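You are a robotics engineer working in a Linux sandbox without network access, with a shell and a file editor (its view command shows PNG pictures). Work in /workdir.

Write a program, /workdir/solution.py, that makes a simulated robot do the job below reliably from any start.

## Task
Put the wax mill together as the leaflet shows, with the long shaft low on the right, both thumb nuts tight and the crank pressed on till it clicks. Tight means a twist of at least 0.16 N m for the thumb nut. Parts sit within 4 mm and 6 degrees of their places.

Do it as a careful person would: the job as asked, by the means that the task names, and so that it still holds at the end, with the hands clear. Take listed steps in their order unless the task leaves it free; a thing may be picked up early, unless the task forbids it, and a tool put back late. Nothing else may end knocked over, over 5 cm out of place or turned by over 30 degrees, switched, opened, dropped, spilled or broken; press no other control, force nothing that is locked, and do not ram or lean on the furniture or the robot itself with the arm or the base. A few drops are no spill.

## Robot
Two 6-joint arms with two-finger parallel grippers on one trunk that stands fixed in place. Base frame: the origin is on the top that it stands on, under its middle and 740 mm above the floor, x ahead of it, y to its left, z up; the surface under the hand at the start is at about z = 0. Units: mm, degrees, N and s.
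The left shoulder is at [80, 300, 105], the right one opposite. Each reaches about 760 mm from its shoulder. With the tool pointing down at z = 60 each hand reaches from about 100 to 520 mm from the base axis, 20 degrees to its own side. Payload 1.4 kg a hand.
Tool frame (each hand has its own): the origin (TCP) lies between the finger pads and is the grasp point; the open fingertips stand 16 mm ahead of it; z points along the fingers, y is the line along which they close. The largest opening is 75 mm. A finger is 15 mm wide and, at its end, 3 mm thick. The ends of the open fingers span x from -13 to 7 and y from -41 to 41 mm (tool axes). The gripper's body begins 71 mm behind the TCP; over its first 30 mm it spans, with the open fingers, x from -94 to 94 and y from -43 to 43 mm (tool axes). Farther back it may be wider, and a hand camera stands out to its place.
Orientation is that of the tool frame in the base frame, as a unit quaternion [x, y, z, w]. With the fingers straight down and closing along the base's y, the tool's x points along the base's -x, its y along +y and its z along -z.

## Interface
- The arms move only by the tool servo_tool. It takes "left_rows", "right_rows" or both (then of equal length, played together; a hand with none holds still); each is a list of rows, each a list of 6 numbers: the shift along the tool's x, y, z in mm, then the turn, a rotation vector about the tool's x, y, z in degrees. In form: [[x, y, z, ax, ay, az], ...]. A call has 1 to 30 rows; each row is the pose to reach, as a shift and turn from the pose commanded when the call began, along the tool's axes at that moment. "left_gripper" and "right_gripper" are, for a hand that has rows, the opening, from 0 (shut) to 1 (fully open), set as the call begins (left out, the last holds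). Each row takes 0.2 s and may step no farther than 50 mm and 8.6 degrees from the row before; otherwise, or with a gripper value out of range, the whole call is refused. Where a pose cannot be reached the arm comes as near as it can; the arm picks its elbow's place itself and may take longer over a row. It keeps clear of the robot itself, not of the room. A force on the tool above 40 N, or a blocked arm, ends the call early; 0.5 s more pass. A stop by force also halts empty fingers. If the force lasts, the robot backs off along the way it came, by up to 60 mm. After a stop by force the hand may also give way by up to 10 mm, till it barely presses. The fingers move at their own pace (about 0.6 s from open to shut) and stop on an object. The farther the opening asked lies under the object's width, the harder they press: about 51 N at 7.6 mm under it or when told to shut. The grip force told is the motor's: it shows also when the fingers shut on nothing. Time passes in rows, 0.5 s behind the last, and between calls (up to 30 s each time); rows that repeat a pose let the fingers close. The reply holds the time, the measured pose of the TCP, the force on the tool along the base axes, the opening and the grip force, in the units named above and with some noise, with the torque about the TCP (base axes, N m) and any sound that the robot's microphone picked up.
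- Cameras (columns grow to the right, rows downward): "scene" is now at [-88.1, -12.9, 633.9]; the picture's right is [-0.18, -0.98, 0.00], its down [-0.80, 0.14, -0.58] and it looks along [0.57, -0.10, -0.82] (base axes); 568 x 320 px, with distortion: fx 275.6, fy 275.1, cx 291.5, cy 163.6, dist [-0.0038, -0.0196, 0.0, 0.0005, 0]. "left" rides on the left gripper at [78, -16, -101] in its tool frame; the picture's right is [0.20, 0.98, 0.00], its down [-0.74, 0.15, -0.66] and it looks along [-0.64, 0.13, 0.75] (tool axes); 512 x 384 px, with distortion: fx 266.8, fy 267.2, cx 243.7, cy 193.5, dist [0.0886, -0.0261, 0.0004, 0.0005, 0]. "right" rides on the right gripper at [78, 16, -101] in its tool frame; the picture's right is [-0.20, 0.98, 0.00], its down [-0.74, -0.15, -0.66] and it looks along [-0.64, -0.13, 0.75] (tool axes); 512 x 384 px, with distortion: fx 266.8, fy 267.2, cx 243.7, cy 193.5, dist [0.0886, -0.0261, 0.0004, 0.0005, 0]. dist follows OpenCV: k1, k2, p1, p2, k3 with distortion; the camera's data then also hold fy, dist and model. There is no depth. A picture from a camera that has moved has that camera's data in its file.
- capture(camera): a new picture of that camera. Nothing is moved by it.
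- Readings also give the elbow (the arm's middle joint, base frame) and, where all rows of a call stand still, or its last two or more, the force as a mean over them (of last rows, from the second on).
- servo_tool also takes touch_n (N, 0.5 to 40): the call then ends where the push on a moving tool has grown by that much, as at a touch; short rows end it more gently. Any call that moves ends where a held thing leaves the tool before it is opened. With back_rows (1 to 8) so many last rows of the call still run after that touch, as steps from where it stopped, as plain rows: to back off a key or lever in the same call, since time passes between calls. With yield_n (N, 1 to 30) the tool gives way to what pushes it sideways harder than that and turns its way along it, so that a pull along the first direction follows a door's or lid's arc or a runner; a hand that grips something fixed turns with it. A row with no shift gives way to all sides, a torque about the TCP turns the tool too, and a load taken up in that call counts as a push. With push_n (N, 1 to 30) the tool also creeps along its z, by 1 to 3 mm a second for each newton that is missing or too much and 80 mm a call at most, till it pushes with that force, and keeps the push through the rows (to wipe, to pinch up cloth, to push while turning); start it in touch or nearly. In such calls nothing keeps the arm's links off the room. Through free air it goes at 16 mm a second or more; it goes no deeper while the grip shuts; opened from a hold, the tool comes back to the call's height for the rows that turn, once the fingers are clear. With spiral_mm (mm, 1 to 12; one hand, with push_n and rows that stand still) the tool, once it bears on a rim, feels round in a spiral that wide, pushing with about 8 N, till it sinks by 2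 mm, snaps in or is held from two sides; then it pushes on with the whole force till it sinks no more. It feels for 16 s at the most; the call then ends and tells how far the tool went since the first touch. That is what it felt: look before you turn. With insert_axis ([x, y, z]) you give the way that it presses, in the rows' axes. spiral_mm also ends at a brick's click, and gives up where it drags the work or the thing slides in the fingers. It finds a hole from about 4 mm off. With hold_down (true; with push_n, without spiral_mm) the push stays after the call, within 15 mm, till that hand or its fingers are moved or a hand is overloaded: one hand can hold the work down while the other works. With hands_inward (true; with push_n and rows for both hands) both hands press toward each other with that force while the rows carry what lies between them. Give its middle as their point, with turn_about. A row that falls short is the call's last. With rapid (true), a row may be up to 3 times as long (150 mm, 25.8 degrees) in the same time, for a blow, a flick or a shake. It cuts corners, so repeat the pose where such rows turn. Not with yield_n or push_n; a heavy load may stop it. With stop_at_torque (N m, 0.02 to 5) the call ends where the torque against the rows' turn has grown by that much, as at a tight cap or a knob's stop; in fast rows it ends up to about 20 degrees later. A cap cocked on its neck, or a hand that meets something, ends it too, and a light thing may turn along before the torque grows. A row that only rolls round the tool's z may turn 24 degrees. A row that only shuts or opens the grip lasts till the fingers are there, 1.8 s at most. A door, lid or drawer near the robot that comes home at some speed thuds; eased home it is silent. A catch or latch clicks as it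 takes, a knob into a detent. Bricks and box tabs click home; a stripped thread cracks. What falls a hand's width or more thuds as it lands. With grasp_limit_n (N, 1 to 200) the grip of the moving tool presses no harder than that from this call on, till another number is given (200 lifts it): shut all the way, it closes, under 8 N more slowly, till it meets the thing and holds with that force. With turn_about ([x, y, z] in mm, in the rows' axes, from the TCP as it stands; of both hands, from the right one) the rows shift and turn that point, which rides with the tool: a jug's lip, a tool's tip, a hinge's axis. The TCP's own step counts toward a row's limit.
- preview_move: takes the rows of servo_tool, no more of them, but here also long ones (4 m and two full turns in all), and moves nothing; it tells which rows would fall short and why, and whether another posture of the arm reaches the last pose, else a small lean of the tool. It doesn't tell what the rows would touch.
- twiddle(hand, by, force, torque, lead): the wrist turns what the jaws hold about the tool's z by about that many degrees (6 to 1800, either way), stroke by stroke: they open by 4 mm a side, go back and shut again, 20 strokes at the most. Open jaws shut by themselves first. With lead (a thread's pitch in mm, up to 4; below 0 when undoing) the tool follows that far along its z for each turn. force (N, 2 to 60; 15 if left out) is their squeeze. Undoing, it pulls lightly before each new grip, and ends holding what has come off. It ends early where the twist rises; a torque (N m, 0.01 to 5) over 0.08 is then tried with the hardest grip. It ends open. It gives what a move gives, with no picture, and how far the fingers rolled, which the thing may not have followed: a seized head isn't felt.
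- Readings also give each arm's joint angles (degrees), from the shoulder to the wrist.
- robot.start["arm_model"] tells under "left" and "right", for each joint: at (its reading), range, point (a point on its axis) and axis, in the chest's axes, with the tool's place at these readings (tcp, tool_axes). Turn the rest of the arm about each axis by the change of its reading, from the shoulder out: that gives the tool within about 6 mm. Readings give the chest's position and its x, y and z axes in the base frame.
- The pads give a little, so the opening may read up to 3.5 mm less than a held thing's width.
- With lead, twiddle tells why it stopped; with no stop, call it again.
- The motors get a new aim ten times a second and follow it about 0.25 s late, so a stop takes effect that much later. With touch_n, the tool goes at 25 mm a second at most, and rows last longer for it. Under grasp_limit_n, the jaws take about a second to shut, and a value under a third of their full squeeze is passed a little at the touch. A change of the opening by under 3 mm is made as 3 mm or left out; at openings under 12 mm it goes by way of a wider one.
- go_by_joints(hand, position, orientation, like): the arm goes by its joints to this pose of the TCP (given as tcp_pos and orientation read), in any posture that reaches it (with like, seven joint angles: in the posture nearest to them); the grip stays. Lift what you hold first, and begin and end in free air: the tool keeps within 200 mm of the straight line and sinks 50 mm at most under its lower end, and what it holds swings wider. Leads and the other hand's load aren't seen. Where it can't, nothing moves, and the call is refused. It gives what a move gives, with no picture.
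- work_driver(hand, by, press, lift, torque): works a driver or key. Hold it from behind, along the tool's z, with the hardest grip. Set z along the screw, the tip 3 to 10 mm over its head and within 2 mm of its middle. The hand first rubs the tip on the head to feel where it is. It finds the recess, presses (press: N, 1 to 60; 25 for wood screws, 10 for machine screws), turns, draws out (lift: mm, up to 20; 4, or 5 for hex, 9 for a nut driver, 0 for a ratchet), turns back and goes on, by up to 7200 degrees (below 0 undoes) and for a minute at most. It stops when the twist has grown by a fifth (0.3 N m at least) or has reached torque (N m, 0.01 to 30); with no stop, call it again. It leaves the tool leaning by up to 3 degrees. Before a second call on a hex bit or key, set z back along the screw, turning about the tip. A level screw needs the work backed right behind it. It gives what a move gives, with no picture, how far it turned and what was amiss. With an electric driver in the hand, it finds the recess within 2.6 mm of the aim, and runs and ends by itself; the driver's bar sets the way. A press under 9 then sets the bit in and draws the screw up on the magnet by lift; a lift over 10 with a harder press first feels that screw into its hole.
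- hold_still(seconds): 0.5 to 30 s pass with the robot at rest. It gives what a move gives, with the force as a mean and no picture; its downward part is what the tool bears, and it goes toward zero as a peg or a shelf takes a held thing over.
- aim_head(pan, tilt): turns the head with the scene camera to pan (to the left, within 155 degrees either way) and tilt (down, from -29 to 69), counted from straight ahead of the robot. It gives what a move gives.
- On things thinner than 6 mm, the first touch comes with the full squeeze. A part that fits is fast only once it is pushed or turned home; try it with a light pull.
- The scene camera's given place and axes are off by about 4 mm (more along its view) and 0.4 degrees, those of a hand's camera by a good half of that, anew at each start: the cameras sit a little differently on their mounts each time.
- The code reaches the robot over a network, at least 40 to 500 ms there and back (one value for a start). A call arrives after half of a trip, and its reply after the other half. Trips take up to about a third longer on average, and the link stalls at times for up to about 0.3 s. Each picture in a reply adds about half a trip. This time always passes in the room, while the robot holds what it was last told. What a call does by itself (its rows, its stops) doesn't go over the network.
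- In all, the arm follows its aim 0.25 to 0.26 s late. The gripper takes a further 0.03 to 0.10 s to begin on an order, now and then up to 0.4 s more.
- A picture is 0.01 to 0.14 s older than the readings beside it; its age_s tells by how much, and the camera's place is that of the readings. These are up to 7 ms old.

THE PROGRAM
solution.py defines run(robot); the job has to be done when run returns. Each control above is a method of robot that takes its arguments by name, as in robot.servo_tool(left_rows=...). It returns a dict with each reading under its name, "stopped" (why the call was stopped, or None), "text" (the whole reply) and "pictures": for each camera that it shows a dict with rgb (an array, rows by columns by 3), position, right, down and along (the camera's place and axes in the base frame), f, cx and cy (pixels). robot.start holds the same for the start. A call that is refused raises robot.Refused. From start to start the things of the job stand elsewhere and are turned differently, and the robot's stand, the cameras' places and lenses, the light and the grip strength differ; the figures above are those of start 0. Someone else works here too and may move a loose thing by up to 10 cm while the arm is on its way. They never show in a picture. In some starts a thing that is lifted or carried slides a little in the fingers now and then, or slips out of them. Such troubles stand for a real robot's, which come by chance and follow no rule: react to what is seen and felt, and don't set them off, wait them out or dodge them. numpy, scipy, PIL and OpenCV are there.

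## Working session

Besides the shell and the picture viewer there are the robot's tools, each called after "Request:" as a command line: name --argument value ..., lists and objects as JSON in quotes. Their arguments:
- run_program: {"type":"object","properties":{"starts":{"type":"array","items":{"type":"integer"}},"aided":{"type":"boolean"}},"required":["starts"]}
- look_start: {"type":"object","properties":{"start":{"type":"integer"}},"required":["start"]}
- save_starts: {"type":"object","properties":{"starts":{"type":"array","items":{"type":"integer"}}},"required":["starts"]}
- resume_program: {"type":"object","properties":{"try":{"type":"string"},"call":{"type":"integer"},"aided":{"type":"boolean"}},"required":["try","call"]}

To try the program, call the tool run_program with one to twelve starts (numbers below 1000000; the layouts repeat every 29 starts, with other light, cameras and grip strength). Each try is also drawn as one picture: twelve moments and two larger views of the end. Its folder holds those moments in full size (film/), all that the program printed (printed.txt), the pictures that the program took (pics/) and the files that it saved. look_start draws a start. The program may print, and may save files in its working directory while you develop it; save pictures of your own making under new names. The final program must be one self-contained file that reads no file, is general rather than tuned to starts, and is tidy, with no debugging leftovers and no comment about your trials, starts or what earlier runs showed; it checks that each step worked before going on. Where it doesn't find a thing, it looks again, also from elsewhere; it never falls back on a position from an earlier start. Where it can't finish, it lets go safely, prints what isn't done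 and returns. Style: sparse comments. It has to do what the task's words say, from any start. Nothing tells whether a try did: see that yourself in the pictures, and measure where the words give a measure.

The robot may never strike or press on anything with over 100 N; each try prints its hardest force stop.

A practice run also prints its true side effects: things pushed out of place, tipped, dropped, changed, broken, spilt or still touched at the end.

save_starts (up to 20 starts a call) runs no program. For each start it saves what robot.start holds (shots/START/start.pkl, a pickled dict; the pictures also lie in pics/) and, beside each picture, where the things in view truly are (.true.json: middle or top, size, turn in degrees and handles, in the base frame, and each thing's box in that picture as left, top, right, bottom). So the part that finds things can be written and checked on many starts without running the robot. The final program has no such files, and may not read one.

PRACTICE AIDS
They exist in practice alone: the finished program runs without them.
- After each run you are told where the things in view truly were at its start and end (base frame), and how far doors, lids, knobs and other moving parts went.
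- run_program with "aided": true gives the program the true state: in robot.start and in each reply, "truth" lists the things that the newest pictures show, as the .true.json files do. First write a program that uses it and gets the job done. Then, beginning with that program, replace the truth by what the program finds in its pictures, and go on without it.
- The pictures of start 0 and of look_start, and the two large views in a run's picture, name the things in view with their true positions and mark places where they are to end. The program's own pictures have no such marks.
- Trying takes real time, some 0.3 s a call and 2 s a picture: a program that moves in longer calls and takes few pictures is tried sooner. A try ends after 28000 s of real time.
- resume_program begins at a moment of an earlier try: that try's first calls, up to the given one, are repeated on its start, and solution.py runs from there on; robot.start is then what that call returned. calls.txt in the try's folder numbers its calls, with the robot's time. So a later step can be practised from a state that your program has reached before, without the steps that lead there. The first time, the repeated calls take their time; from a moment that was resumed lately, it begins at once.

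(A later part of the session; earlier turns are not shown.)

```bash
cd /workdir && cat src/f_world.py src/g_motion.py
```

```text
from e_arm import *


# ---------------------------------------------------------------- what is known of arms and things

# Errors of an arm: six joint offsets, the give of three joints, what is left at the tool, the camera's mount.
OFFSETS, GIVE, REST, MOUNT = slice(0, 6), slice(6, 9), slice(9, 15), slice(15, 21)
REST_SIGMA = np.array([1.2, 1.2, 1.2, 0.3, 0.3, 0.3])
ARM_SIGMA = np.r_[[1.6] * 6, [0.12] * 3, REST_SIGMA, [2.0] * 3, [0.3] * 3]
HEAD_SIGMA = np.r_[[0] * 15, 3, 3, 6, [0.4] * 3]
COUNT = dict(frame=1, trough=1, bridge=1, board=1, cradle=1, crank=1, block=2, nut=2, long=1, short=1)
MASS = dict(long=0.3, short=0.3, trough=0.1, bridge=0.1, board=0.05, crank=0.1)


class Thing:
    """Its pose is in the base frame or, while it is held, in that tool's frame."""

    def __init__(self, kind, T):
        self.kind, self.shape, self.T = kind, SHAPES[kind], T
        self.hand = self.grasp = self.plan = None
        self.placed = self.fitted = False
        self.refits = 0


class Arm:
    def __init__(self, hand, start):
        self.hand, self.side = hand, 1 if hand == "left" else -1
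        self.base = (np.array(start["arm_model"][hand]["point"][0]) + start["chest position"])[:2]
        self.errors, self.load, self.watching = np.zeros(21), None, False
        self.way_out, self.shunned = [], []
        self.errors[GIVE] = 0.12
        self.parked = np.array([15.0 * self.side, -30, 90, 70, 0, 0])
        self.take_readings(start)
        self.aim = self.read
        self.mount = inv(self.read) @ View(start["pictures"][hand]).pose

    def take_readings(self, reply):
        R = Rotation.from_quat(reply[self.hand + "_orientation"]).as_matrix()
        self.read, self.opening = pose(reply[self.hand + "_tcp_pos"], R), reply[self.hand + "_opening"]
        self.force, self.torque = (np.array(reply[self.hand + k]) for k in ("_force", "_wrist_torque"))
        self.squeeze = reply[self.hand + "_gripper_force"]

    def offsets(self, q):
        """True less read joint angles; the pitch joints give under the weight that they carry."""
        tool, links = forward(self.base, q)
        out = np.array([*rot(EZ * q[0])[:2, 0], 0])
        r = np.r_[links[:, :3, 3] @ out, apply(tool, [(-44.2, 0, -166.2), (-44, 0, -100), (0, 0, 0)]) @ out]
        at = np.r_[(r[:3] + r[1:4]) / 2, r[3:]]
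        mass = np.array([1.2, 1.0, 0.4, 0.4, 0.7, MASS.get(self.load.kind, 0) if self.load else 0])
        torque = [mass[k:] @ (at[k:] - r[k]) * 9.81e-3 for k in range(3)]
        return self.errors[OFFSETS] + np.r_[0, self.errors[GIVE] * torque, 0, 0]

    def true(self, read=None):
        q = backward(self.base, self.read if read is None else read)[0]
        return forward(self.base, q + self.offsets(q))[0] @ twist(self.errors[REST])

    def as_read(self, T):
        q = backward(self.base, T @ inv(twist(self.errors[REST])))[0]
        return forward(self.base, q - self.offsets(q - self.offsets(q)))[0]

    def camera(self, given):
        return self.true(given @ inv(self.mount)) @ self.lens()

    def lens(self):
        return self.mount @ twist(self.errors[MOUNT])

    def joints(self):
        return backward(self.base, self.true())[0]

    def bodies(self, q=None):
        tool, links = forward(self.base, self.joints() if q is None else q)
        hand = [(HAND[self.hand], tool)] + [(shape, tool @ T) for shape, T in fingers(self.opening)]
        return hand + list(zip(LINKS, links))


class Head:
    hand = "scene"

    def __init__(self):
        self.errors = np.zeros(21)

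    def camera(self, given):
        return given @ twist(self.errors[MOUNT])


class World:
    """A Kalman filter over the errors of arms and cameras and the poses of the things."""

    def __init__(self, start):
        self.arms, self.head = [Arm(hand, start) for hand in HANDS], Head()
        self.things, self.slots, self.cov, self.white = [], {}, np.zeros((0, 0)), {}
        self.last_seen, self.fallen = {}, set()
        for arm in self.arms:
            self.assume(arm, np.diag(ARM_SIGMA ** 2))
        self.assume(self.head, np.diag(HEAD_SIGMA ** 2))
        self.fixtures = [(ARM_FOOT, flat(*arm.base)) for arm in self.arms] + [(HEAD_POLE, np.eye(4))]

    def assume(self, key, cov):
        if key not in self.slots:
            self.slots[key] = np.arange(len(cov)) + len(self.cov)
            self.cov = np.pad(self.cov, (0, len(cov)))
        i = self.slots[key]
        self.cov[i] = self.cov[:, i] = 0
        self.cov[np.ix_(i, i)] = cov

    def loosen(self, key, cov, part=slice(None)):
        i = self.slots[key][part]
        self.cov[np.ix_(i, i)] += cov

    def state(self):
        return self.cov.copy(), {key: (key.T if isinstance(key, Thing) else key.errors).copy() for key in self.slots}

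    def restore(self, state):
        self.cov = state[0].copy()
        for key, value in state[1].items():
            setattr(key, "T" if isinstance(key, Thing) else "errors", value.copy())

    def travelled(self, arm, way):
        keep, i = np.exp(-way / 200), self.slots[arm][REST]
        arm.errors[REST] *= keep
        self.cov[i] *= keep
        self.cov[:, i] *= keep
        self.loosen(arm, np.diag(REST_SIGMA ** 2) * (1 - keep ** 2), REST)

    def lay(self, thing, T, shift, turn):
        """Takes the thing to lie on the table, within so many mm and degrees."""
        thing.T, thing.hand = T, None
        self.assume(thing, planar(T, shift, turn))
        if thing not in self.things:
            self.things.append(thing)

    def attach(self, thing, T, sigmas):
        """Takes the thing to sit in the mill, so that it shares the doubt of the frame's pose."""
        thing.T, thing.hand = T, None
        self.assume(thing, spread(sigmas))
        i, j, A = self.slots[thing], self.slots[self.frame], adjoint(inv(T) @ self.frame.T)
        self.cov[i] += A @ self.cov[j]
        self.cov[:, i] += self.cov[:, j] @ A.T

    def forget(self, thing):
        self.things.remove(thing)
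        self.last_seen[thing.kind] = self.place(thing)[:3, 3]
        if thing.hand:
            thing.hand.load = None
            self.fallen.add(thing.kind)

    def of_kind(self, *kinds):
        return [t for t in self.things if t.kind in kinds]

    def missing(self):
        return [kind for kind, count in COUNT.items() if len(self.of_kind(kind)) < count]

    @property
    def frame(self):
        return self.of_kind("frame")[0]

    @staticmethod
    def place(thing):
        return thing.T if thing.hand is None else thing.hand.true() @ thing.T

    def shot(self, eye, picture):
        """A picture, with its colours set against the table's."""
        view = View(picture)
        view.eye = eye
        uv = np.stack(np.meshgrid(*(np.arange(3, n, 6) for n in view.size)), -1).reshape(-1, 2)
        X = self.table_points(view, uv)
        bare = (X[:, 0] > -100) & (X[:, 0] < 700) & (np.abs(X[:, 1]) < 600)
        bare &= view.mask(self.in_view(view))[uv[:, 1], uv[:, 0]] == 0
        tint = view.tint[uv[bare, 1], uv[bare, 0]]
        if len(tint) > 400:
            self.white[eye] = np.median(tint[tint[:, 2] > np.percentile(tint[:, 2], 30)], 0)
        view.tint -= self.white.get(eye, 0)
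        return view

    @staticmethod
    def table_points(view, uv, height=0.0):
        C = view.eye.camera(view.pose)
        D = view.rays(uv) @ C[:3, :3].T
        return C[:3, 3] + D * (height - C[2, 3]) / np.minimum(D[:, 2:], -1e-3)

    def seen_from(self, view, thing):
        if thing.hand is view.eye:
            return inv(view.eye.lens()) @ thing.T
        return inv(view.eye.camera(view.pose)) @ self.place(thing)

    def in_view(self, view, but=None):
        """Everything that may hide something, in the camera's frame."""
        eye, C = view.eye, inv(view.eye.camera(view.pose))
        robot = self.fixtures + [body for arm in self.arms if arm is not eye for body in arm.bodies()]
        bodies = [(t.shape, self.seen_from(view, t)) for t in self.things if t is not but]
        bodies += [(shape, C @ T) for shape, T in robot]
        if eye is not self.head:
            bodies += [(shape, inv(eye.lens()) @ T) for shape, T in fingers(eye.opening) + [(PALM, np.eye(4))]]
        return [(shape, T) for shape, T in bodies if view.may_show(shape, T)]

    def match(self, view, thing, others=None):
        """Fits a thing to a picture without taking the result over."""
        T, G = self.seen_from(view, thing), np.zeros((6, len(self.cov)))
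        if not view.may_show(thing.shape, T):
            return dict(d=np.zeros(6), share=0.0, length=0.0)
        for source in {view.eye, thing.hand or view.eye}:
            for k, i in enumerate(self.slots[source]):
                if self.cov[i, i] > 0:
                    source.errors[k] += 0.02
                    G[:, i] = untwist(inv(T) @ self.seen_from(view, thing)) * 50
                    source.errors[k] -= 0.02
        G[:, self.slots[thing]] = np.eye(6)
        before = G @ self.cov @ G.T + np.diag([0.2, 0.2, 0.2, 0.05, 0.05, 0.05]) ** 2
        others = self.in_view(view, thing) if others is None else others
        d, after, share, length = view.fit(thing.shape, T, before, others)
        return dict(G=G, before=before, after=after, d=d, share=share, length=length)

    def accept(self, m):
        gain = self.cov @ m["G"].T @ inv(m["before"])
        self.cov -= gain @ (m["before"] - m["after"]) @ gain.T
        change = gain @ m["d"]
        for key, i in self.slots.items():
            if isinstance(key, Thing):
                key.T = key.T @ twist(change[i])
            else:
                key.errors += change[i]

    def observe(self, view, thing, least=0.33):
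        """Takes over what the picture shows of a thing; the less that is, the better it has to fit."""
        m = self.match(view, thing)
        there = (m["share"] - least) * m["length"] > 30
        if there:
            self.accept(m)
        return there
from f_world import *


# ---------------------------------------------------------------- moving the arms

class Trouble(Exception):
    """A step did not go as it should."""


@functools.cache
def skin(shape, step):
    return shape.skin(step)


def hand_points(arm, opening, fine=True):
    """Points on the hand, each with the room that it needs: in fine work more, the farther it is from the tips."""
    X = [apply(T, skin(shape, 6 if fine else 18)) for shape, T in fingers(opening)]
    X = np.vstack(X + [skin(HAND[arm.hand], 10 if fine else 24)])
    return X, 1 + fine * np.clip((15 - X[:, 2]) / 45, 0, 2)


def clearance(arm, q, points, bodies, within=25.0):
    """How many times the room that hand and forearm need is free, for each posture."""
    tool, links = forward(arm.base, q)
    parts = [(tool, points[0]), (links[:, 1], skin(LINKS[1], 35)), (links[:, 2], skin(LINKS[2], 30))]
    X = np.concatenate([T[:, :3, :3] @ P.T + T[:, :3, 3:] for T, P in parts], 2)
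    columns = np.hstack(X)
    d, low, high = np.minimum(columns[2], within), columns.min(1), columns.max(1)
    for shape, T in bodies:
        corners = T[:3, :3] @ shape.corners.T + T[:3, 3:]
        first, last = corners.min(1) - within, corners.max(1) + within
        if (first < high).all() and (last > low).all() and len(near := in_box(columns, first, last)):
            d[near] = np.minimum(d[near], shape.distance((columns[:, near].T - T[:3, 3]) @ T[:3, :3], within))
    d, n = d.reshape(len(q), -1), len(points[0])
    own = links[:, 0, :3, :3].swapaxes(1, 2) @ (X[:, :, :n:4] - links[:, 0, :3, 3:])
    own = LINKS[0].distance(np.hstack(own).T, within + 10).reshape(len(q), -1).min(1) - 10
    return np.minimum((d[:, :n] / points[1]).min(1), np.minimum(d[:, n:].min(1) - 2, own) / points[1].max())


def cheapest(costs, count):
    """The indices of the least finite costs, in order."""
    order = np.argsort(costs, None)[:count]
    return zip(*np.unravel_index(order[np.isfinite(costs.ravel()[order])], costs.shape))


def lines(poses, step, turn=7.0):
    """The poses after the first, joined by straight steps."""
    way = []
    for A, B in zip(poses, poses[1:]):
        n = int(max(norm(B[:3, 3] - A[:3, 3]) / step, norm(rotvec(B @ inv(A))) / turn) - 1e-6) + 1
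        way += [between(A, B, k / n) for k in range(1, n + 1)]
    return way


def joint_lines(stops, step):
    return np.vstack([stops[:1]] + [np.linspace(a, b, int(norm((b - a) * JOINT_WORTH) / step) + 2)[1:]
                                    for a, b in zip(stops, stops[1:])])


JOINT_WORTH = np.array([7.0, 7, 6, 4.5, 4.5, 3.5])


class Mover(World):
    def __init__(self, robot):
        super().__init__(robot.start)
        self.robot, self.random, self.clicks = robot, np.random.default_rng(0), 0

    def call(self, control, **arguments):
        try:
            reply = getattr(self.robot, control)(**arguments)
        except self.robot.Refused as refusal:
            raise Trouble(str(refusal))
        self.clicks += any(sound in reply["text"].partition("heard")[2] for sound in ("click", "snap"))
        for arm in self.arms:
            before = arm.read
            arm.take_readings(reply)
            self.travelled(arm, norm(untwist(inv(before) @ arm.read) * [1, 1, 1, 4, 4, 4]))
            if arm.load and (arm.opening < max(arm.load.grasp.width - 6, 0.4) or "left the tool" in reply["text"]):
                kind, arm.aim = arm.load.kind, arm.read
                self.forget(arm.load)
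                raise Trouble(f"the {kind} slipped out of the fingers")
        return reply

    def look(self, eye):
        return self.shot(eye, self.robot.capture(camera=eye.hand)["pictures"][eye.hand])

    def other(self, arm):
        return self.arms[arm is self.arms[0]]

    def obstacles(self, arm, but=(), parked=True):
        things = [(t.shape, self.place(t)) for t in self.things if t.hand is not arm and t not in but]
        return things + self.fixtures + self.other(arm).bodies(self.other(arm).parked if parked else None)

    def zones(self, arm, tool):
        """Where the robot, going by its readings, will not let a hand come when it is near a pose."""
        T = tool @ inv(arm.as_read(tool))
        return [(FOOT_ZONE, T @ flat(*a.base)) for a in self.arms if norm(a.base - tool[:2, 3]) < 330]

    def play(self, arm, poses, opening=None, pressing=False, **options):
        """Runs the tool through true poses and returns the last reply.

        Unless the tool is pressing, its command counts as reached, so that the arm's droop is made up for."""
        if not pressing:
            arm.aim = arm.read
        if opening is not None:
            options[arm.hand + "_gripper"] = float(np.clip(opening / 75, 0, 1))
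        aims = lines([arm.aim] + [arm.as_read(T) for T in poses], 48, 8.4)
        for k in range(0, len(aims), 30):
            rows = [untwist(inv(arm.aim) @ T).tolist() for T in aims[k:k + 30]]
            reply = self.call("servo_tool", **{arm.hand + "_rows": rows}, **options)
            arm.aim = aims[k:k + 30][-1]
            if reply["stopped"] or "out of reach" in reply["text"]:
                arm.aim = arm.read
                reply["stopped"] = reply["stopped"] or "out of reach"
                break
        return reply

    def run_free(self, arm, poses, **options):
        reply = self.play(arm, poses, **options)
        if reply["stopped"]:
            raise Trouble(f"the {arm.hand} arm was stopped: {reply['stopped']}")

    def straight(self, arm, *stops, step=20.0, **options):
        self.run_free(arm, lines([arm.true(), *stops], step), **options)

    def settle(self, arm, T, within=0.7, tries=3):
        for _ in range(tries):
            if norm(untwist(inv(T) @ arm.true()) * [1, 1, 1, 1.3, 1.3, 1.3]) < within:
                break
            self.straight(arm, T)

    def swaying_ways(self, arm, ends, wide, n=200):
        """Random ways between two postures, with their costs."""
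        size = self.random.uniform(0.1, 1, (n, 1, 1)) * wide
        sway = self.random.normal(size=(n, 2, 6)) * [22, 16, 16, 22, 18, 22] + [0, -28, -8, 22, 0, 0]
        along = np.sort(self.random.uniform(-0.2, 1.2, (n, 2, 1)), 1).clip(0, 1)
        via = np.clip(ends[0] + along * (ends[1] - ends[0]) + size * sway, JOINT_LOW + 4, JOINT_HIGH - 4)
        via[::2, 1] = via[::2, 0]
        via[0] = ends[0]
        stops = np.concatenate([np.tile(ends[0], (n, 1, 1)), via, np.tile(ends[1], (n, 1, 1))], 1)
        tool = forward(arm.base, via)[0]
        cost = norm(np.diff(stops, axis=1) * JOINT_WORTH, axis=2).sum(1) + tool[..., 2, 3].max(1) * bool(arm.load)
        usable = backward(arm.base, tool)[1].min(1) > 2
        usable[0] = True
        return stops, np.where(usable, cost, np.inf)

    def low_ways(self, arm, ends, n=2500):
        """Random ways on which a held part stays level and low, so that a slip does little harm, with their costs."""
        kind, draw = arm.load.kind, self.random
        held = arm.load.T @ pose(middle(kind))
        A, B = forward(arm.base, ends)[0] @ held
        half = B[2, 3] - lowest(kind, B @ pose(-middle(kind)))
        cruise = half + draw.choice([42, 42, 66, 66, 90, 140, 210], (n, 1))

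        def ramp(p):
            xy = p[:2] + draw.uniform(-1, 1, (n, 2)) * (240 if p[2] > half + 60 else 20)
            top = np.maximum(cruise, p[2] + draw.uniform(0, 30, (n, 1)))
            return [np.tile(p, (n, 1)), np.c_[xy, top], np.c_[xy, cruise]]

        leaving, arriving = ramp(A[:3, 3]), ramp(B[:3, 3])
        bend = (leaving[2] + arriving[2]) / 2 + draw.normal(size=(n, 3)) * [170, 170, 0] * draw.uniform(0, 1, (n, 1))
        X = ndimage.zoom(np.stack([*leaving, bend, *arriving[::-1]], 1), (1, 19 / 7, 1), order=1, mode="nearest")
        steps = norm(np.diff(X, axis=1, prepend=X[:, :1]), axis=2)
        done = np.cumsum(steps, 1) / steps.sum(1, keepdims=True)
        share = np.clip(done / draw.uniform(0.5, 1, (n, 1)), 0, 1) ** draw.uniform(0.7, 2, (n, 1))
        swing = rotvec(B @ inv(A))
        swing = swing * (1 - 360 / (norm(swing) + 1e-9) * (norm(swing) > 120) * draw.integers(2, size=(n, 1, 1)))
        T = np.tile(np.eye(4), (*share.shape, 1, 1))
        R = Rotation.from_rotvec((share[..., None] * swing).reshape(-1, 3), degrees=True).as_matrix()
        T[..., :3, :3], T[..., :3, 3] = R.reshape(*share.shape, 3, 3) @ A[:3, :3], X
        stops, room = backward(arm.base, T @ inv(held))
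        risk = np.clip((X[..., 2] - half - 42) / 12, 0, 6) + np.maximum(190 - X[..., 0], 0) / 25
        risk += 6 * (np.abs(X - self.frame.T[:3, 3])[..., :2] < (90, 130)).all(-1)
        moves = np.diff(stops, axis=1)
        cost = (steps * risk).sum(1) + norm(moves * JOINT_WORTH, axis=2).sum(1) / 2
        usable = (room.min(1) > min(3, room[0, [0, -1]].min() - 0.5)) & (np.abs(moves).max((1, 2)) < 50)
        return stops, np.where(usable, cost, np.inf)

    def route(self, arm, goal, opening):
        """Postures on a short, free way."""
        bodies = self.obstacles(arm, parked=False) + [(FOOT_ZONE, flat(*a.base)) for a in self.arms]
        X, room = hand_points(arm, opening, False)
        if arm.load:
            held = apply(arm.load.T, skin(arm.load.shape, 16))
            X, room = np.r_[X, held], np.r_[room, np.ones(len(held))]
        ends = np.array([arm.joints(), goal])
        tight = clearance(arm, ends, (X, room), bodies)

        def free(q, margin):
            away = norm((q[:, None] - ends) * JOINT_WORTH, axis=2)
            return clearance(arm, q, (X, room), bodies) > np.minimum((tight - 1.5 + away / 12).min(1), margin)

        for margin, wide in ((11, None), (20, 0.5), (20, 1), (14, 1.6), (8, 1.2))[not arm.load:]:
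            ways, costs = self.swaying_ways(arm, ends, wide) if wide else self.low_ways(arm, ends)
            ways = ways[np.argsort(costs)[:np.isfinite(costs).sum()]]
            for batch in np.split(ways, [4, *range(40, len(ways), 80)]):
                for j in sorted(range(ways.shape[1] - 2, 0, -1), key=lambda j: j % 6):
                    batch = batch[free(batch[:, j], margin)] if len(batch) else batch
                for stops in batch:
                    q = joint_lines(stops, 12)
                    if free(q[::5], margin).all() and free(q, margin).all():
                        return stops
        raise Trouble(f"no free way for the {arm.hand} arm")

    def travel(self, arm, T, opening=None):
        goal, room = backward(arm.base, T)
        arm.watching = False
        if room < 0:
            raise Trouble("a pose is out of reach")
        q = joint_lines(self.route(arm, goal, max(arm.opening, opening or 0)), 3)
        tool = forward(arm.base, q)[0]
        turn = np.degrees(norm(np.diff(tool[:, :3, :3], axis=0), axis=(1, 2)) / np.sqrt(2))
        pace = np.max([norm(np.diff(tool[:, :3, 3], axis=0), axis=1) / (22 if arm.load else 42), turn / 7.6,
                       np.abs(np.diff(q, axis=0)).max(1) / 10], 0)
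        done = np.r_[0, np.cumsum(pace + 1e-6)]
        marks = np.r_[0.35, np.linspace(1, done[-1] - 0.9, int(done[-1])), done[-1] - 0.3] if done[-1] > 3 else []
        q = np.array([np.interp([*marks, done[-1]], done, joint) for joint in q.T]).T
        self.run_free(arm, forward(arm.base, q)[0], opening=opening)

    def withdraw(self, arm):
        """Leaves a narrow place by the way that was noted for it."""
        stops, arm.way_out = arm.way_out, []
        if stops:
            self.straight(arm, *stops, step=15)

    def park(self, arm):
        if np.abs(arm.joints() - arm.parked).max() > 6:
            self.travel(arm, forward(arm.base, arm.parked)[0])

    def go(self, arm, T, opening=None):
        """Travels to a pose once the other arm is out of the way."""
        self.park(self.other(arm))
        self.travel(arm, T, opening)

    def grip(self, arm, opening, **options):
        return self.play(arm, [arm.true(arm.aim)], opening, pressing=True, **options)
```

```bash
cd /workdir && cat src/h_plan.py
```

```text
from g_motion import *


# ---------------------------------------------------------------- choosing grasps

@dataclasses.dataclass
class Grasp:
    T: np.ndarray
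    width: float
    opening: float
    cost: float
    firm: bool

    @property
    def release(self):
        return max(self.width + 8, 27)


def grasps(width, pads, yaws, pitches, cost=0.0, rolls=(0,), gap=24, firm=True, back=8):
    """Grasps that put the middle of the fingers' ends at the pad points; only firm ones serve for fitting."""
    return [Grasp(pose(p, tool_axes(yaw, pitch, roll)) @ pose(-back * EZ), width, min(width + gap, 75),
                  cost + norm(np.subtract(p, np.mean(pads, 0))) / 12
                  + (min(abs(pitch - 20), 45) + abs(wrap(roll, 90))) / 10, firm)
            for p in pads for yaw in yaws for pitch in pitches for roll in rolls]


def row(x, ys, z):
    return [(x, y, z) for y in ys]


PITCHES, ANY_PITCH, ALL_ROUND = range(0, 46, 5), range(-35, 56, 10), np.arange(-180, 180, 7.5)
GRASPS = dict(
    trough=grasps(3, row(-27.5, range(-16, 17, 4), 37), [90, -90], range(15, 46, 5))
    + grasps(58, row(0, (-32, -16, 0, 16, 32), 35), [90], ANY_PITCH, firm=False)
    + grasps(3, [(-8, 56.5, 35), (0, 56.5, 35)], [0, 180], range(20, 46, 5), 4, firm=False)
    + grasps(58, [(0, 40, 23), (0, 40, 10), (0, 40, 36)], [90], ALL_ROUND, 5, firm=False, back=4)
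    + grasps(46, [(20, 46, 23)], [0], ALL_ROUND, 5, (-90, 90), firm=False, back=0),
    long=grasps(44, row(0, range(-18, 19, 6), -4), [-90, 90], PITCHES),
    short=grasps(44, row(0, range(-18, 19, 6), -4), [90], PITCHES),
    block=grasps(27, [(0, 0, 25)], [0], PITCHES) + grasps(27, [(-2, 0, 24)], [0], range(55, 101, 5), 3)
    + grasps(27, [(0, 0, 20)], [0], ANY_PITCH, 3, (-12, 0, 12), 16, False)
    + grasps(27, [(0, 0, 18)], [0], ALL_ROUND, 5, firm=False, back=12)
    + grasps(26, [(0, 8, 19)], [90], ALL_ROUND, 5, gap=18, firm=False, back=10),
    bridge=grasps(13.6, row(0, (-8, 0, 8), 20), [90], PITCHES) + grasps(59, [(0, 0, 20)], [0], PITCHES, 3),
    board=grasps(48, row(0, range(-48, 49, 8), 11), [90], PITCHES)
    + grasps(48, row(0, range(-70, 71, 14), 12), [90], [*ANY_PITCH, 40, 50], 4, (-6, 0, 6), 15, False),
    nut=grasps(30, [(0, 0, 14.5)], [0], PITCHES)
    + grasps(30, [(0, 0, 12.5)], [0], ANY_PITCH, 3, (-10, 0, 10), 14, False)
    + grasps(30, [(0, 0, 16)], [0], ANY_PITCH, 5, (-20, 20), 14, False)
    + grasps(30, [(-6, 0, 14), (5, 0, 14)], [0], ANY_PITCH, 6, (-10, 0, 10), 11, False)
    + grasps(30, [(0, 0, 10)], [0], ALL_ROUND, 5, firm=False, back=11),
    crank=grasps(26, row(HANDLE_X, (-50, -42), 0), [90], PITCHES, rolls=(-15, 0, 15, 165, 180, 195), back=9)
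    + grasps(26, row(HANDLE_X, (-50, -42), 0), [90, -90], ANY_PITCH, 2, (-20, 0, 20, 160, 180, 200), firm=False, back=10)
    + grasps(6, [(30, -21, 0)], [0, 180], ANY_PITCH, 3, (0, 180), firm=False, back=11))
HALF_TURN, ROLLED = spins(2, [0, 180]), spins(1, np.arange(0, 360, 10))
SYMMETRIES = dict(trough=HALF_TURN, long=ROLLED, short=np.r_[ROLLED, ROLLED @ HALF_TURN[1]], block=HALF_TURN,
                  bridge=HALF_TURN, board=HALF_TURN, nut=spins(2, np.arange(0, 360, 10)), crank=np.eye(4)[None])


@dataclasses.dataclass
class Approach:
    """The poses that a part passes on its way in, and the shifts by which the opened hand may leave."""
    stops: np.ndarray
    exits: list
    frame: Thing = None
    cost: float = 0.0

    @property
    def way(self):
        return self.frame.T @ self.stops if self.frame else self.stops

    @property
    def direction(self):
        A, B = self.way[1:3, :3, 3]
        return (B - A) / norm(B - A)


@dataclasses.dataclass
class Plan:
    arm: Arm
    grasp: Grasp
    picked: np.ndarray
    approach: Approach


STANDOFF, LIFT, TIPS = pose(-50 * EZ), pose(30 * EZ), (0, 12, -12, 25, -25, 40, -40)


def best_of(costs, extra, count):
    """The best index and its further cost, which is slow to work out; None if there is none."""
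    found, least, further, since = None, np.inf, np.inf, 0
    for index in cheapest(costs, count):
        since += found is not None
        if costs[index] >= least or since > 25:
            break
        more = extra(*index)
        if costs[index] + more < least:
            found, least, further = index, costs[index] + more, more
    return found, further


def crowding(slack, least=1.0):
    return 9 * max(0.0, 1 / max(slack, 0.3) - 0.4) if slack > least else np.inf


def shunning(arm, tools):
    """The added cost of tool poses like those that have failed before."""
    return sum(4.0 * ((norm(tools[..., :3, 3] - T[:3, 3], axis=-1) < 40)
                      & ((tools[..., :3, :3] * T[:3, :3]).sum((-1, -2)) > 2.85)) for T in arm.shunned)


def tipped(kind, grasp, angles):
    """Small turns about the line between the fingers, after which a part that is let go falls back on its side."""
    return np.array([turned(np.eye(4), angle * grasp.T[:3, 1], middle(kind)) for angle in angles])


def above_table(tools):
    """Whether a hand comes from above and stays off the table."""
    X = np.r_[PALM.corners, HAND["left"].corners[-8:], np.vstack([V for _, V in make_fingers(42)])]
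    return ((tools[..., 2, :3] @ X.T).min(-1) + tools[..., 2, 3] > 1.5) & (tools[..., 2, 2] < -0.55)


class Planner(Mover):
    @staticmethod
    def slack(arm, stops, opening, bodies):
        """The least clearance on a straight way."""
        q, room = backward(arm.base, np.array([stops[0], *lines(stops, 8)]))
        points, least = hand_points(arm, opening), 3.5 if room.min() > 1 else -9.0
        for part in (q[::-12], *(q[k::3] for k in range(min(3, len(q))))):
            if least > -1:
                least = min(least, clearance(arm, part, points, bodies, 12).min())
        return least

    def pick_cost(self, arm, thing, T, grasp):
        tool, least = T @ grasp.T, 3.0
        bodies = self.obstacles(arm, [thing]) + self.zones(arm, tool)
        for stops, opening, others, bonus in (([tool], grasp.opening, [(thing.shape, T)], 0.4),
                                              ([tool @ STANDOFF, tool @ pose(-14 * EZ)], grasp.opening, [], -1),
                                              ([tool, LIFT @ tool], grasp.width, [], 0.4)):
            if least > 1:
                least = min(least, bonus + self.slack(arm, stops, opening, bodies + others))
        return crowding(least)

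    def exit_from(self, arm, thing, tool, opening, exits):
        """The freest of the ways out, with its clearance."""
        bodies, ways = self.obstacles(arm, [thing]) + self.zones(arm, tool), []
        for shifts in exits:
            stops = [shifted(tool, v) for v in shifts] if shifts else [tool @ STANDOFF]
            ways.append((self.slack(arm, [tool, *stops], opening, bodies), stops))
            if ways[-1][0] > 1.5:
                break
        return max(ways, key=lambda way: way[0])

    def put_cost(self, arm, thing, approach, grasp, needed=None):
        tools, needed = approach.way @ grasp.T, needed or (0.1 if thing.hand else 1.0)
        X = np.vstack([apply(T, skin(thing.shape, 16)) for T in lines([approach.way[0], *approach.way], 20)])
        loose = [t for t in self.things if t is not thing and not t.placed and t.kind != "frame"]
        least = min([t.shape.distance(apply(inv(t.T), X), 12.0).min() / 5 for t in loose] + [3.0])
        if least > needed:
            bodies = self.obstacles(arm, [thing]) + self.zones(arm, tools[-1])
            least = min(least + 1, self.slack(arm, tools, grasp.width, bodies))
        if least > needed:
            least = min(least, 0.7 + self.exit_from(arm, thing, tools[-1], grasp.release - 2, approach.exits)[0])
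        return crowding(least, needed)

    @staticmethod
    def table_costs(arm, tools):
        """How hard tool poses at the table are to come to and to leave; infinite out of reach."""
        cost, down = np.full(tools.shape[:-2], np.inf), tools[..., 2, 2] < -0.55
        q, room = backward(arm.base, np.stack([tools[down], tools[down] @ STANDOFF, LIFT @ tools[down]]))
        room = room.min(0)
        cost[down] = np.where(room > 3, 30 / np.maximum(room, 1) + np.abs(q[0, :, 5]) / 60, np.inf)
        return cost + 8 * np.abs(tools[..., 2, 1]) + shunning(arm, tools)

    @staticmethod
    def mill_costs(arm, tools, approaches, least):
        tools = np.array([a.way for a in approaches]) @ tools[:, None, None]
        q, room = backward(arm.base, tools)
        room = room.min(-1)
        cost = 40 / np.maximum(room, 1) + np.abs(q[..., -1, 5]) / 60 + [a.cost for a in approaches]
        return np.where(room > least, cost + shunning(arm, tools[:, :, 2]), np.inf)

    def approaches(self, kind, side):
        """The ways into the mill for a part; side tells the left one of a pair from the right one."""
        out, up, stroke = [None], [[45 * EZ]], []
        if kind == "trough":
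            ways = [([(x, 0, z + tilt / 2) for x, z in ((-135, high), (0, high), (0, BASE_TOP))], rot(-EY * tilt),
                     tilt / 5 + high / 12 - 2) for tilt in (4, 8, 12, 16) for high in (24, 42)]
            exits = [[(-7, 0, 27), (-125, 0, 27)], [(-2, 0, 28), (-125, 0, 28)]]
        elif kind in ("long", "short"):
            ways = [([(0, 0, 205), (0, 0, 177), (0, 0, SHAFT_Z + 44 * (kind == "short"))], None, 0)]
            exits = [[(110 if kind == "long" else 70) * EZ], *out]
        elif kind == "block":
            ways, exits = [([(0, side * CHEEK_Y, z) for z in (190, 169, BLOCK_Z + 3)], None, 0)], up + out
        elif kind == "bridge":
            ways, exits = [([(0, 0, z) for z in (205, STUD_TOP + 3, BRIDGE_Z)], None, 0)], out + up
        elif kind == "nut":
            ways = [([(side * STUD_X, side * CHEEK_Y, z) for z in (208, STUD_TOP + 3, STUD_TOP - 2)], None, 0)]
            exits, stroke = out + up, spins(2, [-50, -100])
        elif kind == "board":
            ways = [([(PIN_X - 30, 0, 137), (PIN_X, 0, 121), (PIN_X, 0, 111)], rot(-EY * tilt), tilt / 3)
                    for tilt in (10, 13, 16, 19, 22)]
            exits = [[(-8, 0, 22), (-60, 0, 36)]]
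        else:
            ways = [([(0, SHOULDER_Y - y, SHAFT_Z) for y in (45, 19, 0)], rot(EY * spin), abs(spin - 90) / 30)
                    for spin in range(-60, 241, 10)]
            exits = out
        ways = [([pose(p, R) for p in stops] + [pose(stops[-1]) @ T for T in stroke], cost) for stops, R, cost in ways]
        return [Approach(np.array(stops) @ S, exits, self.frame, cost) for stops, cost in ways for S in SYMMETRIES[kind]]

    def resting_places(self, thing, up):
        """Poses on free table where a part may be laid down, with a cost for each."""
        bodies = [(t.shape, t.T) for t in self.things if t is not thing and t.hand is None] + self.fixtures
        bodies += [(SHAPES["trough"], flat(*at[:2])) for kind, at in self.last_seen.items() if kind in self.missing()]
        turn = 360 if thing.kind in ("crank", "long") or up[2] == 0 else 1 if thing.kind == "nut" else 180
        places = np.array([flat(x, y, 0, yaw) for x in range(130, 450, 35) for y in range(-420, 421, 35)
                           for yaw in range(0, turn, 30)]) @ lying(thing.kind, up)
        X = (skin(thing.shape, 30) @ places[:, :3, :3].swapaxes(1, 2) + places[:, None, :3, 3]).reshape(-1, 3)
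        room = np.min([shape.distance(apply(inv(T), X), 60.0) for shape, T in bodies], 0)
        room = room.reshape(len(places), -1).min(1)
        cost = 160 / np.maximum(room, 1) + norm(places[:, :2, 3] - self.place(thing)[:2, 3], axis=1) / 150
        return places[room > 25], cost[room > 25]

    def plan(self, thing, side, stopover=False):
        """A plan that fits the part; else, or if a stopover is asked, one that lays it down to be gripped anew."""
        kind, options, turns = thing.kind, GRASPS[thing.kind], SYMMETRIES[thing.kind]
        if thing.hand:
            options = [dataclasses.replace(thing.grasp, T=inv(thing.T))] + options
        approaches, poses = self.approaches(kind, side), self.place(thing) @ turns
        tools, own, firm = (np.array([getattr(g, key) for g in options]) for key in ("T", "cost", "firm"))
        pick = np.array([self.table_costs(arm, poses @ tools[:, None]) for arm in self.arms])
        put = np.full((2, len(options), len(approaches)), np.inf)
        put[:, firm] = [self.mill_costs(arm, tools[firm], approaches, 1 if thing.hand else 4) for arm in self.arms]
        if thing.hand:
            pick[:] = np.inf
            pick[self.arms.index(thing.hand), 0, 0] = 0

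        @functools.cache
        def picked(a, g):
            if thing.hand:
                return poses[0], 0
            k, cost = best_of(pick[a, g], lambda k: self.pick_cost(self.arms[a], thing, poses[k], options[g]), 36)
            return k and poses[k], cost

        @functools.cache
        def fitted(a, g):
            k, cost = best_of(put[a, g], lambda k: self.put_cost(self.arms[a], thing, approaches[k], options[g]), 24)
            return k and approaches[k[0]], cost

        def both(a, g):
            return picked(a, g)[1] + fitted(a, g)[1] if np.isfinite(picked(a, g)[1]) else np.inf

        def some(among, costs, check=lambda a, g: (None, 0)):
            """A few grasps of each arm that pass the check, with their costs."""
            costs = np.where(among, own + costs.min(2), np.inf)
            found = [(a, g) for a in (0, 1) for g in itertools.islice(
                (g for g, in cheapest(costs[a], 400) if np.isfinite(check(a, g)[1])), 8)]
            return [(self.arms[a], options[g], check(a, g)[0], costs[a, g] + check(a, g)[1]) for a, g in found]

        direct = not stopover and best_of(own + pick.min(2) + put.min(2), both, 250)[0]
        if direct:
            return Plan(self.arms[direct[0]], options[direct[1]], picked(*direct)[0], fitted(*direct)[0])
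        ups, tips = SIDES.get(kind, [EZ]), np.array([tipped(kind, g, TIPS[:3]) @ g.T for g in options])
        usable = np.array([above_table(lying(kind, up) @ turns[:, None, None] @ tips).any(0) for up in ups])
        takes, lays = usable[..., 0], usable.any(2)
        takes[:, 0] &= thing.hand is None
        onward = [functools.partial(some, take, put, fitted) for take in takes]
        for _ in range(3):
            leads = np.zeros(len(options), bool)
            for up, lay, seconds in zip(ups, lays, onward):
                if seconds := seconds():
                    leads |= lay
                    firsts = some(lay, pick, picked)
                    if plan := firsts and self.plan_stopover(thing, up, firsts, seconds, TIPS[:3]):
                        return plan
            onward = [functools.partial(some, take & leads, np.zeros((2, 1, 1))) for take in takes]
        for up in ups if thing.hand else ():
            if plan := self.plan_stopover(thing, up, some(True, pick, picked), [], TIPS):
                return plan
        raise Trouble(f"no grasp was found for the {kind}")

    def plan_stopover(self, thing, up, firsts, seconds, angles):
        """Lays a part down with one of the first grasps where one of the second ones can take it."""
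        kind, turns, legs = thing.kind, SYMMETRIES[thing.kind], []
        turns = turns[::3 if len(turns) > 2 else 1]
        for arm, grasp, picked, cost in firsts:
            tips = [(tip, abs(angle)) for tip, angle in zip(tipped(kind, grasp, angles), angles)
                    if above_table(lying(kind, up) @ turns @ tip @ grasp.T).any()]
            legs += [(arm, grasp, picked, cost + angle / 3, tip) for tip, angle in tips[:2]]
        legs = sorted(legs, key=lambda leg: leg[3])[:16]
        places, spot = self.resting_places(thing, up)
        if not legs or not len(places):
            return None
        places = places[:, None] @ turns

        def costs(arm, T, cost):
            return self.table_costs(arm, places @ T) + np.where(above_table(places[0] @ T), cost, np.inf)

        down = np.array([costs(arm, tip @ grasp.T, cost) for arm, grasp, _, cost, tip in legs])
        again = np.array([costs(arm, grasp.T, cost) for arm, grasp, _, cost in seconds])

        @functools.cache
        def hop(i, p):
            P = places[p, down[i, p].argmin()] @ legs[i][4]
            P = shifted(P, -EZ * lowest(kind, P))
            approach = Approach(np.array([LIFT @ P, pose(4 * EZ) @ P, P]), [None])
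            return approach, self.put_cost(legs[i][0], thing, approach, legs[i][1])

        @functools.cache
        def retaken(j, p):
            return self.pick_cost(seconds[j][0], thing, places[p, again[j, p].argmin()], seconds[j][1]) if seconds else 0

        total = down.min(2)[:, None] + (1.5 * again.min(2) if seconds else 0) + spot
        for table in (total, total + self.random.uniform(0, 12, total.shape)):
            found = best_of(table, lambda i, j, p: hop(i, p)[1] + (np.isfinite(hop(i, p)[1]) and retaken(j, p)), 200)[0]
            if found:
                return Plan(*legs[found[0]][:3], hop(found[0], found[2])[0])
```

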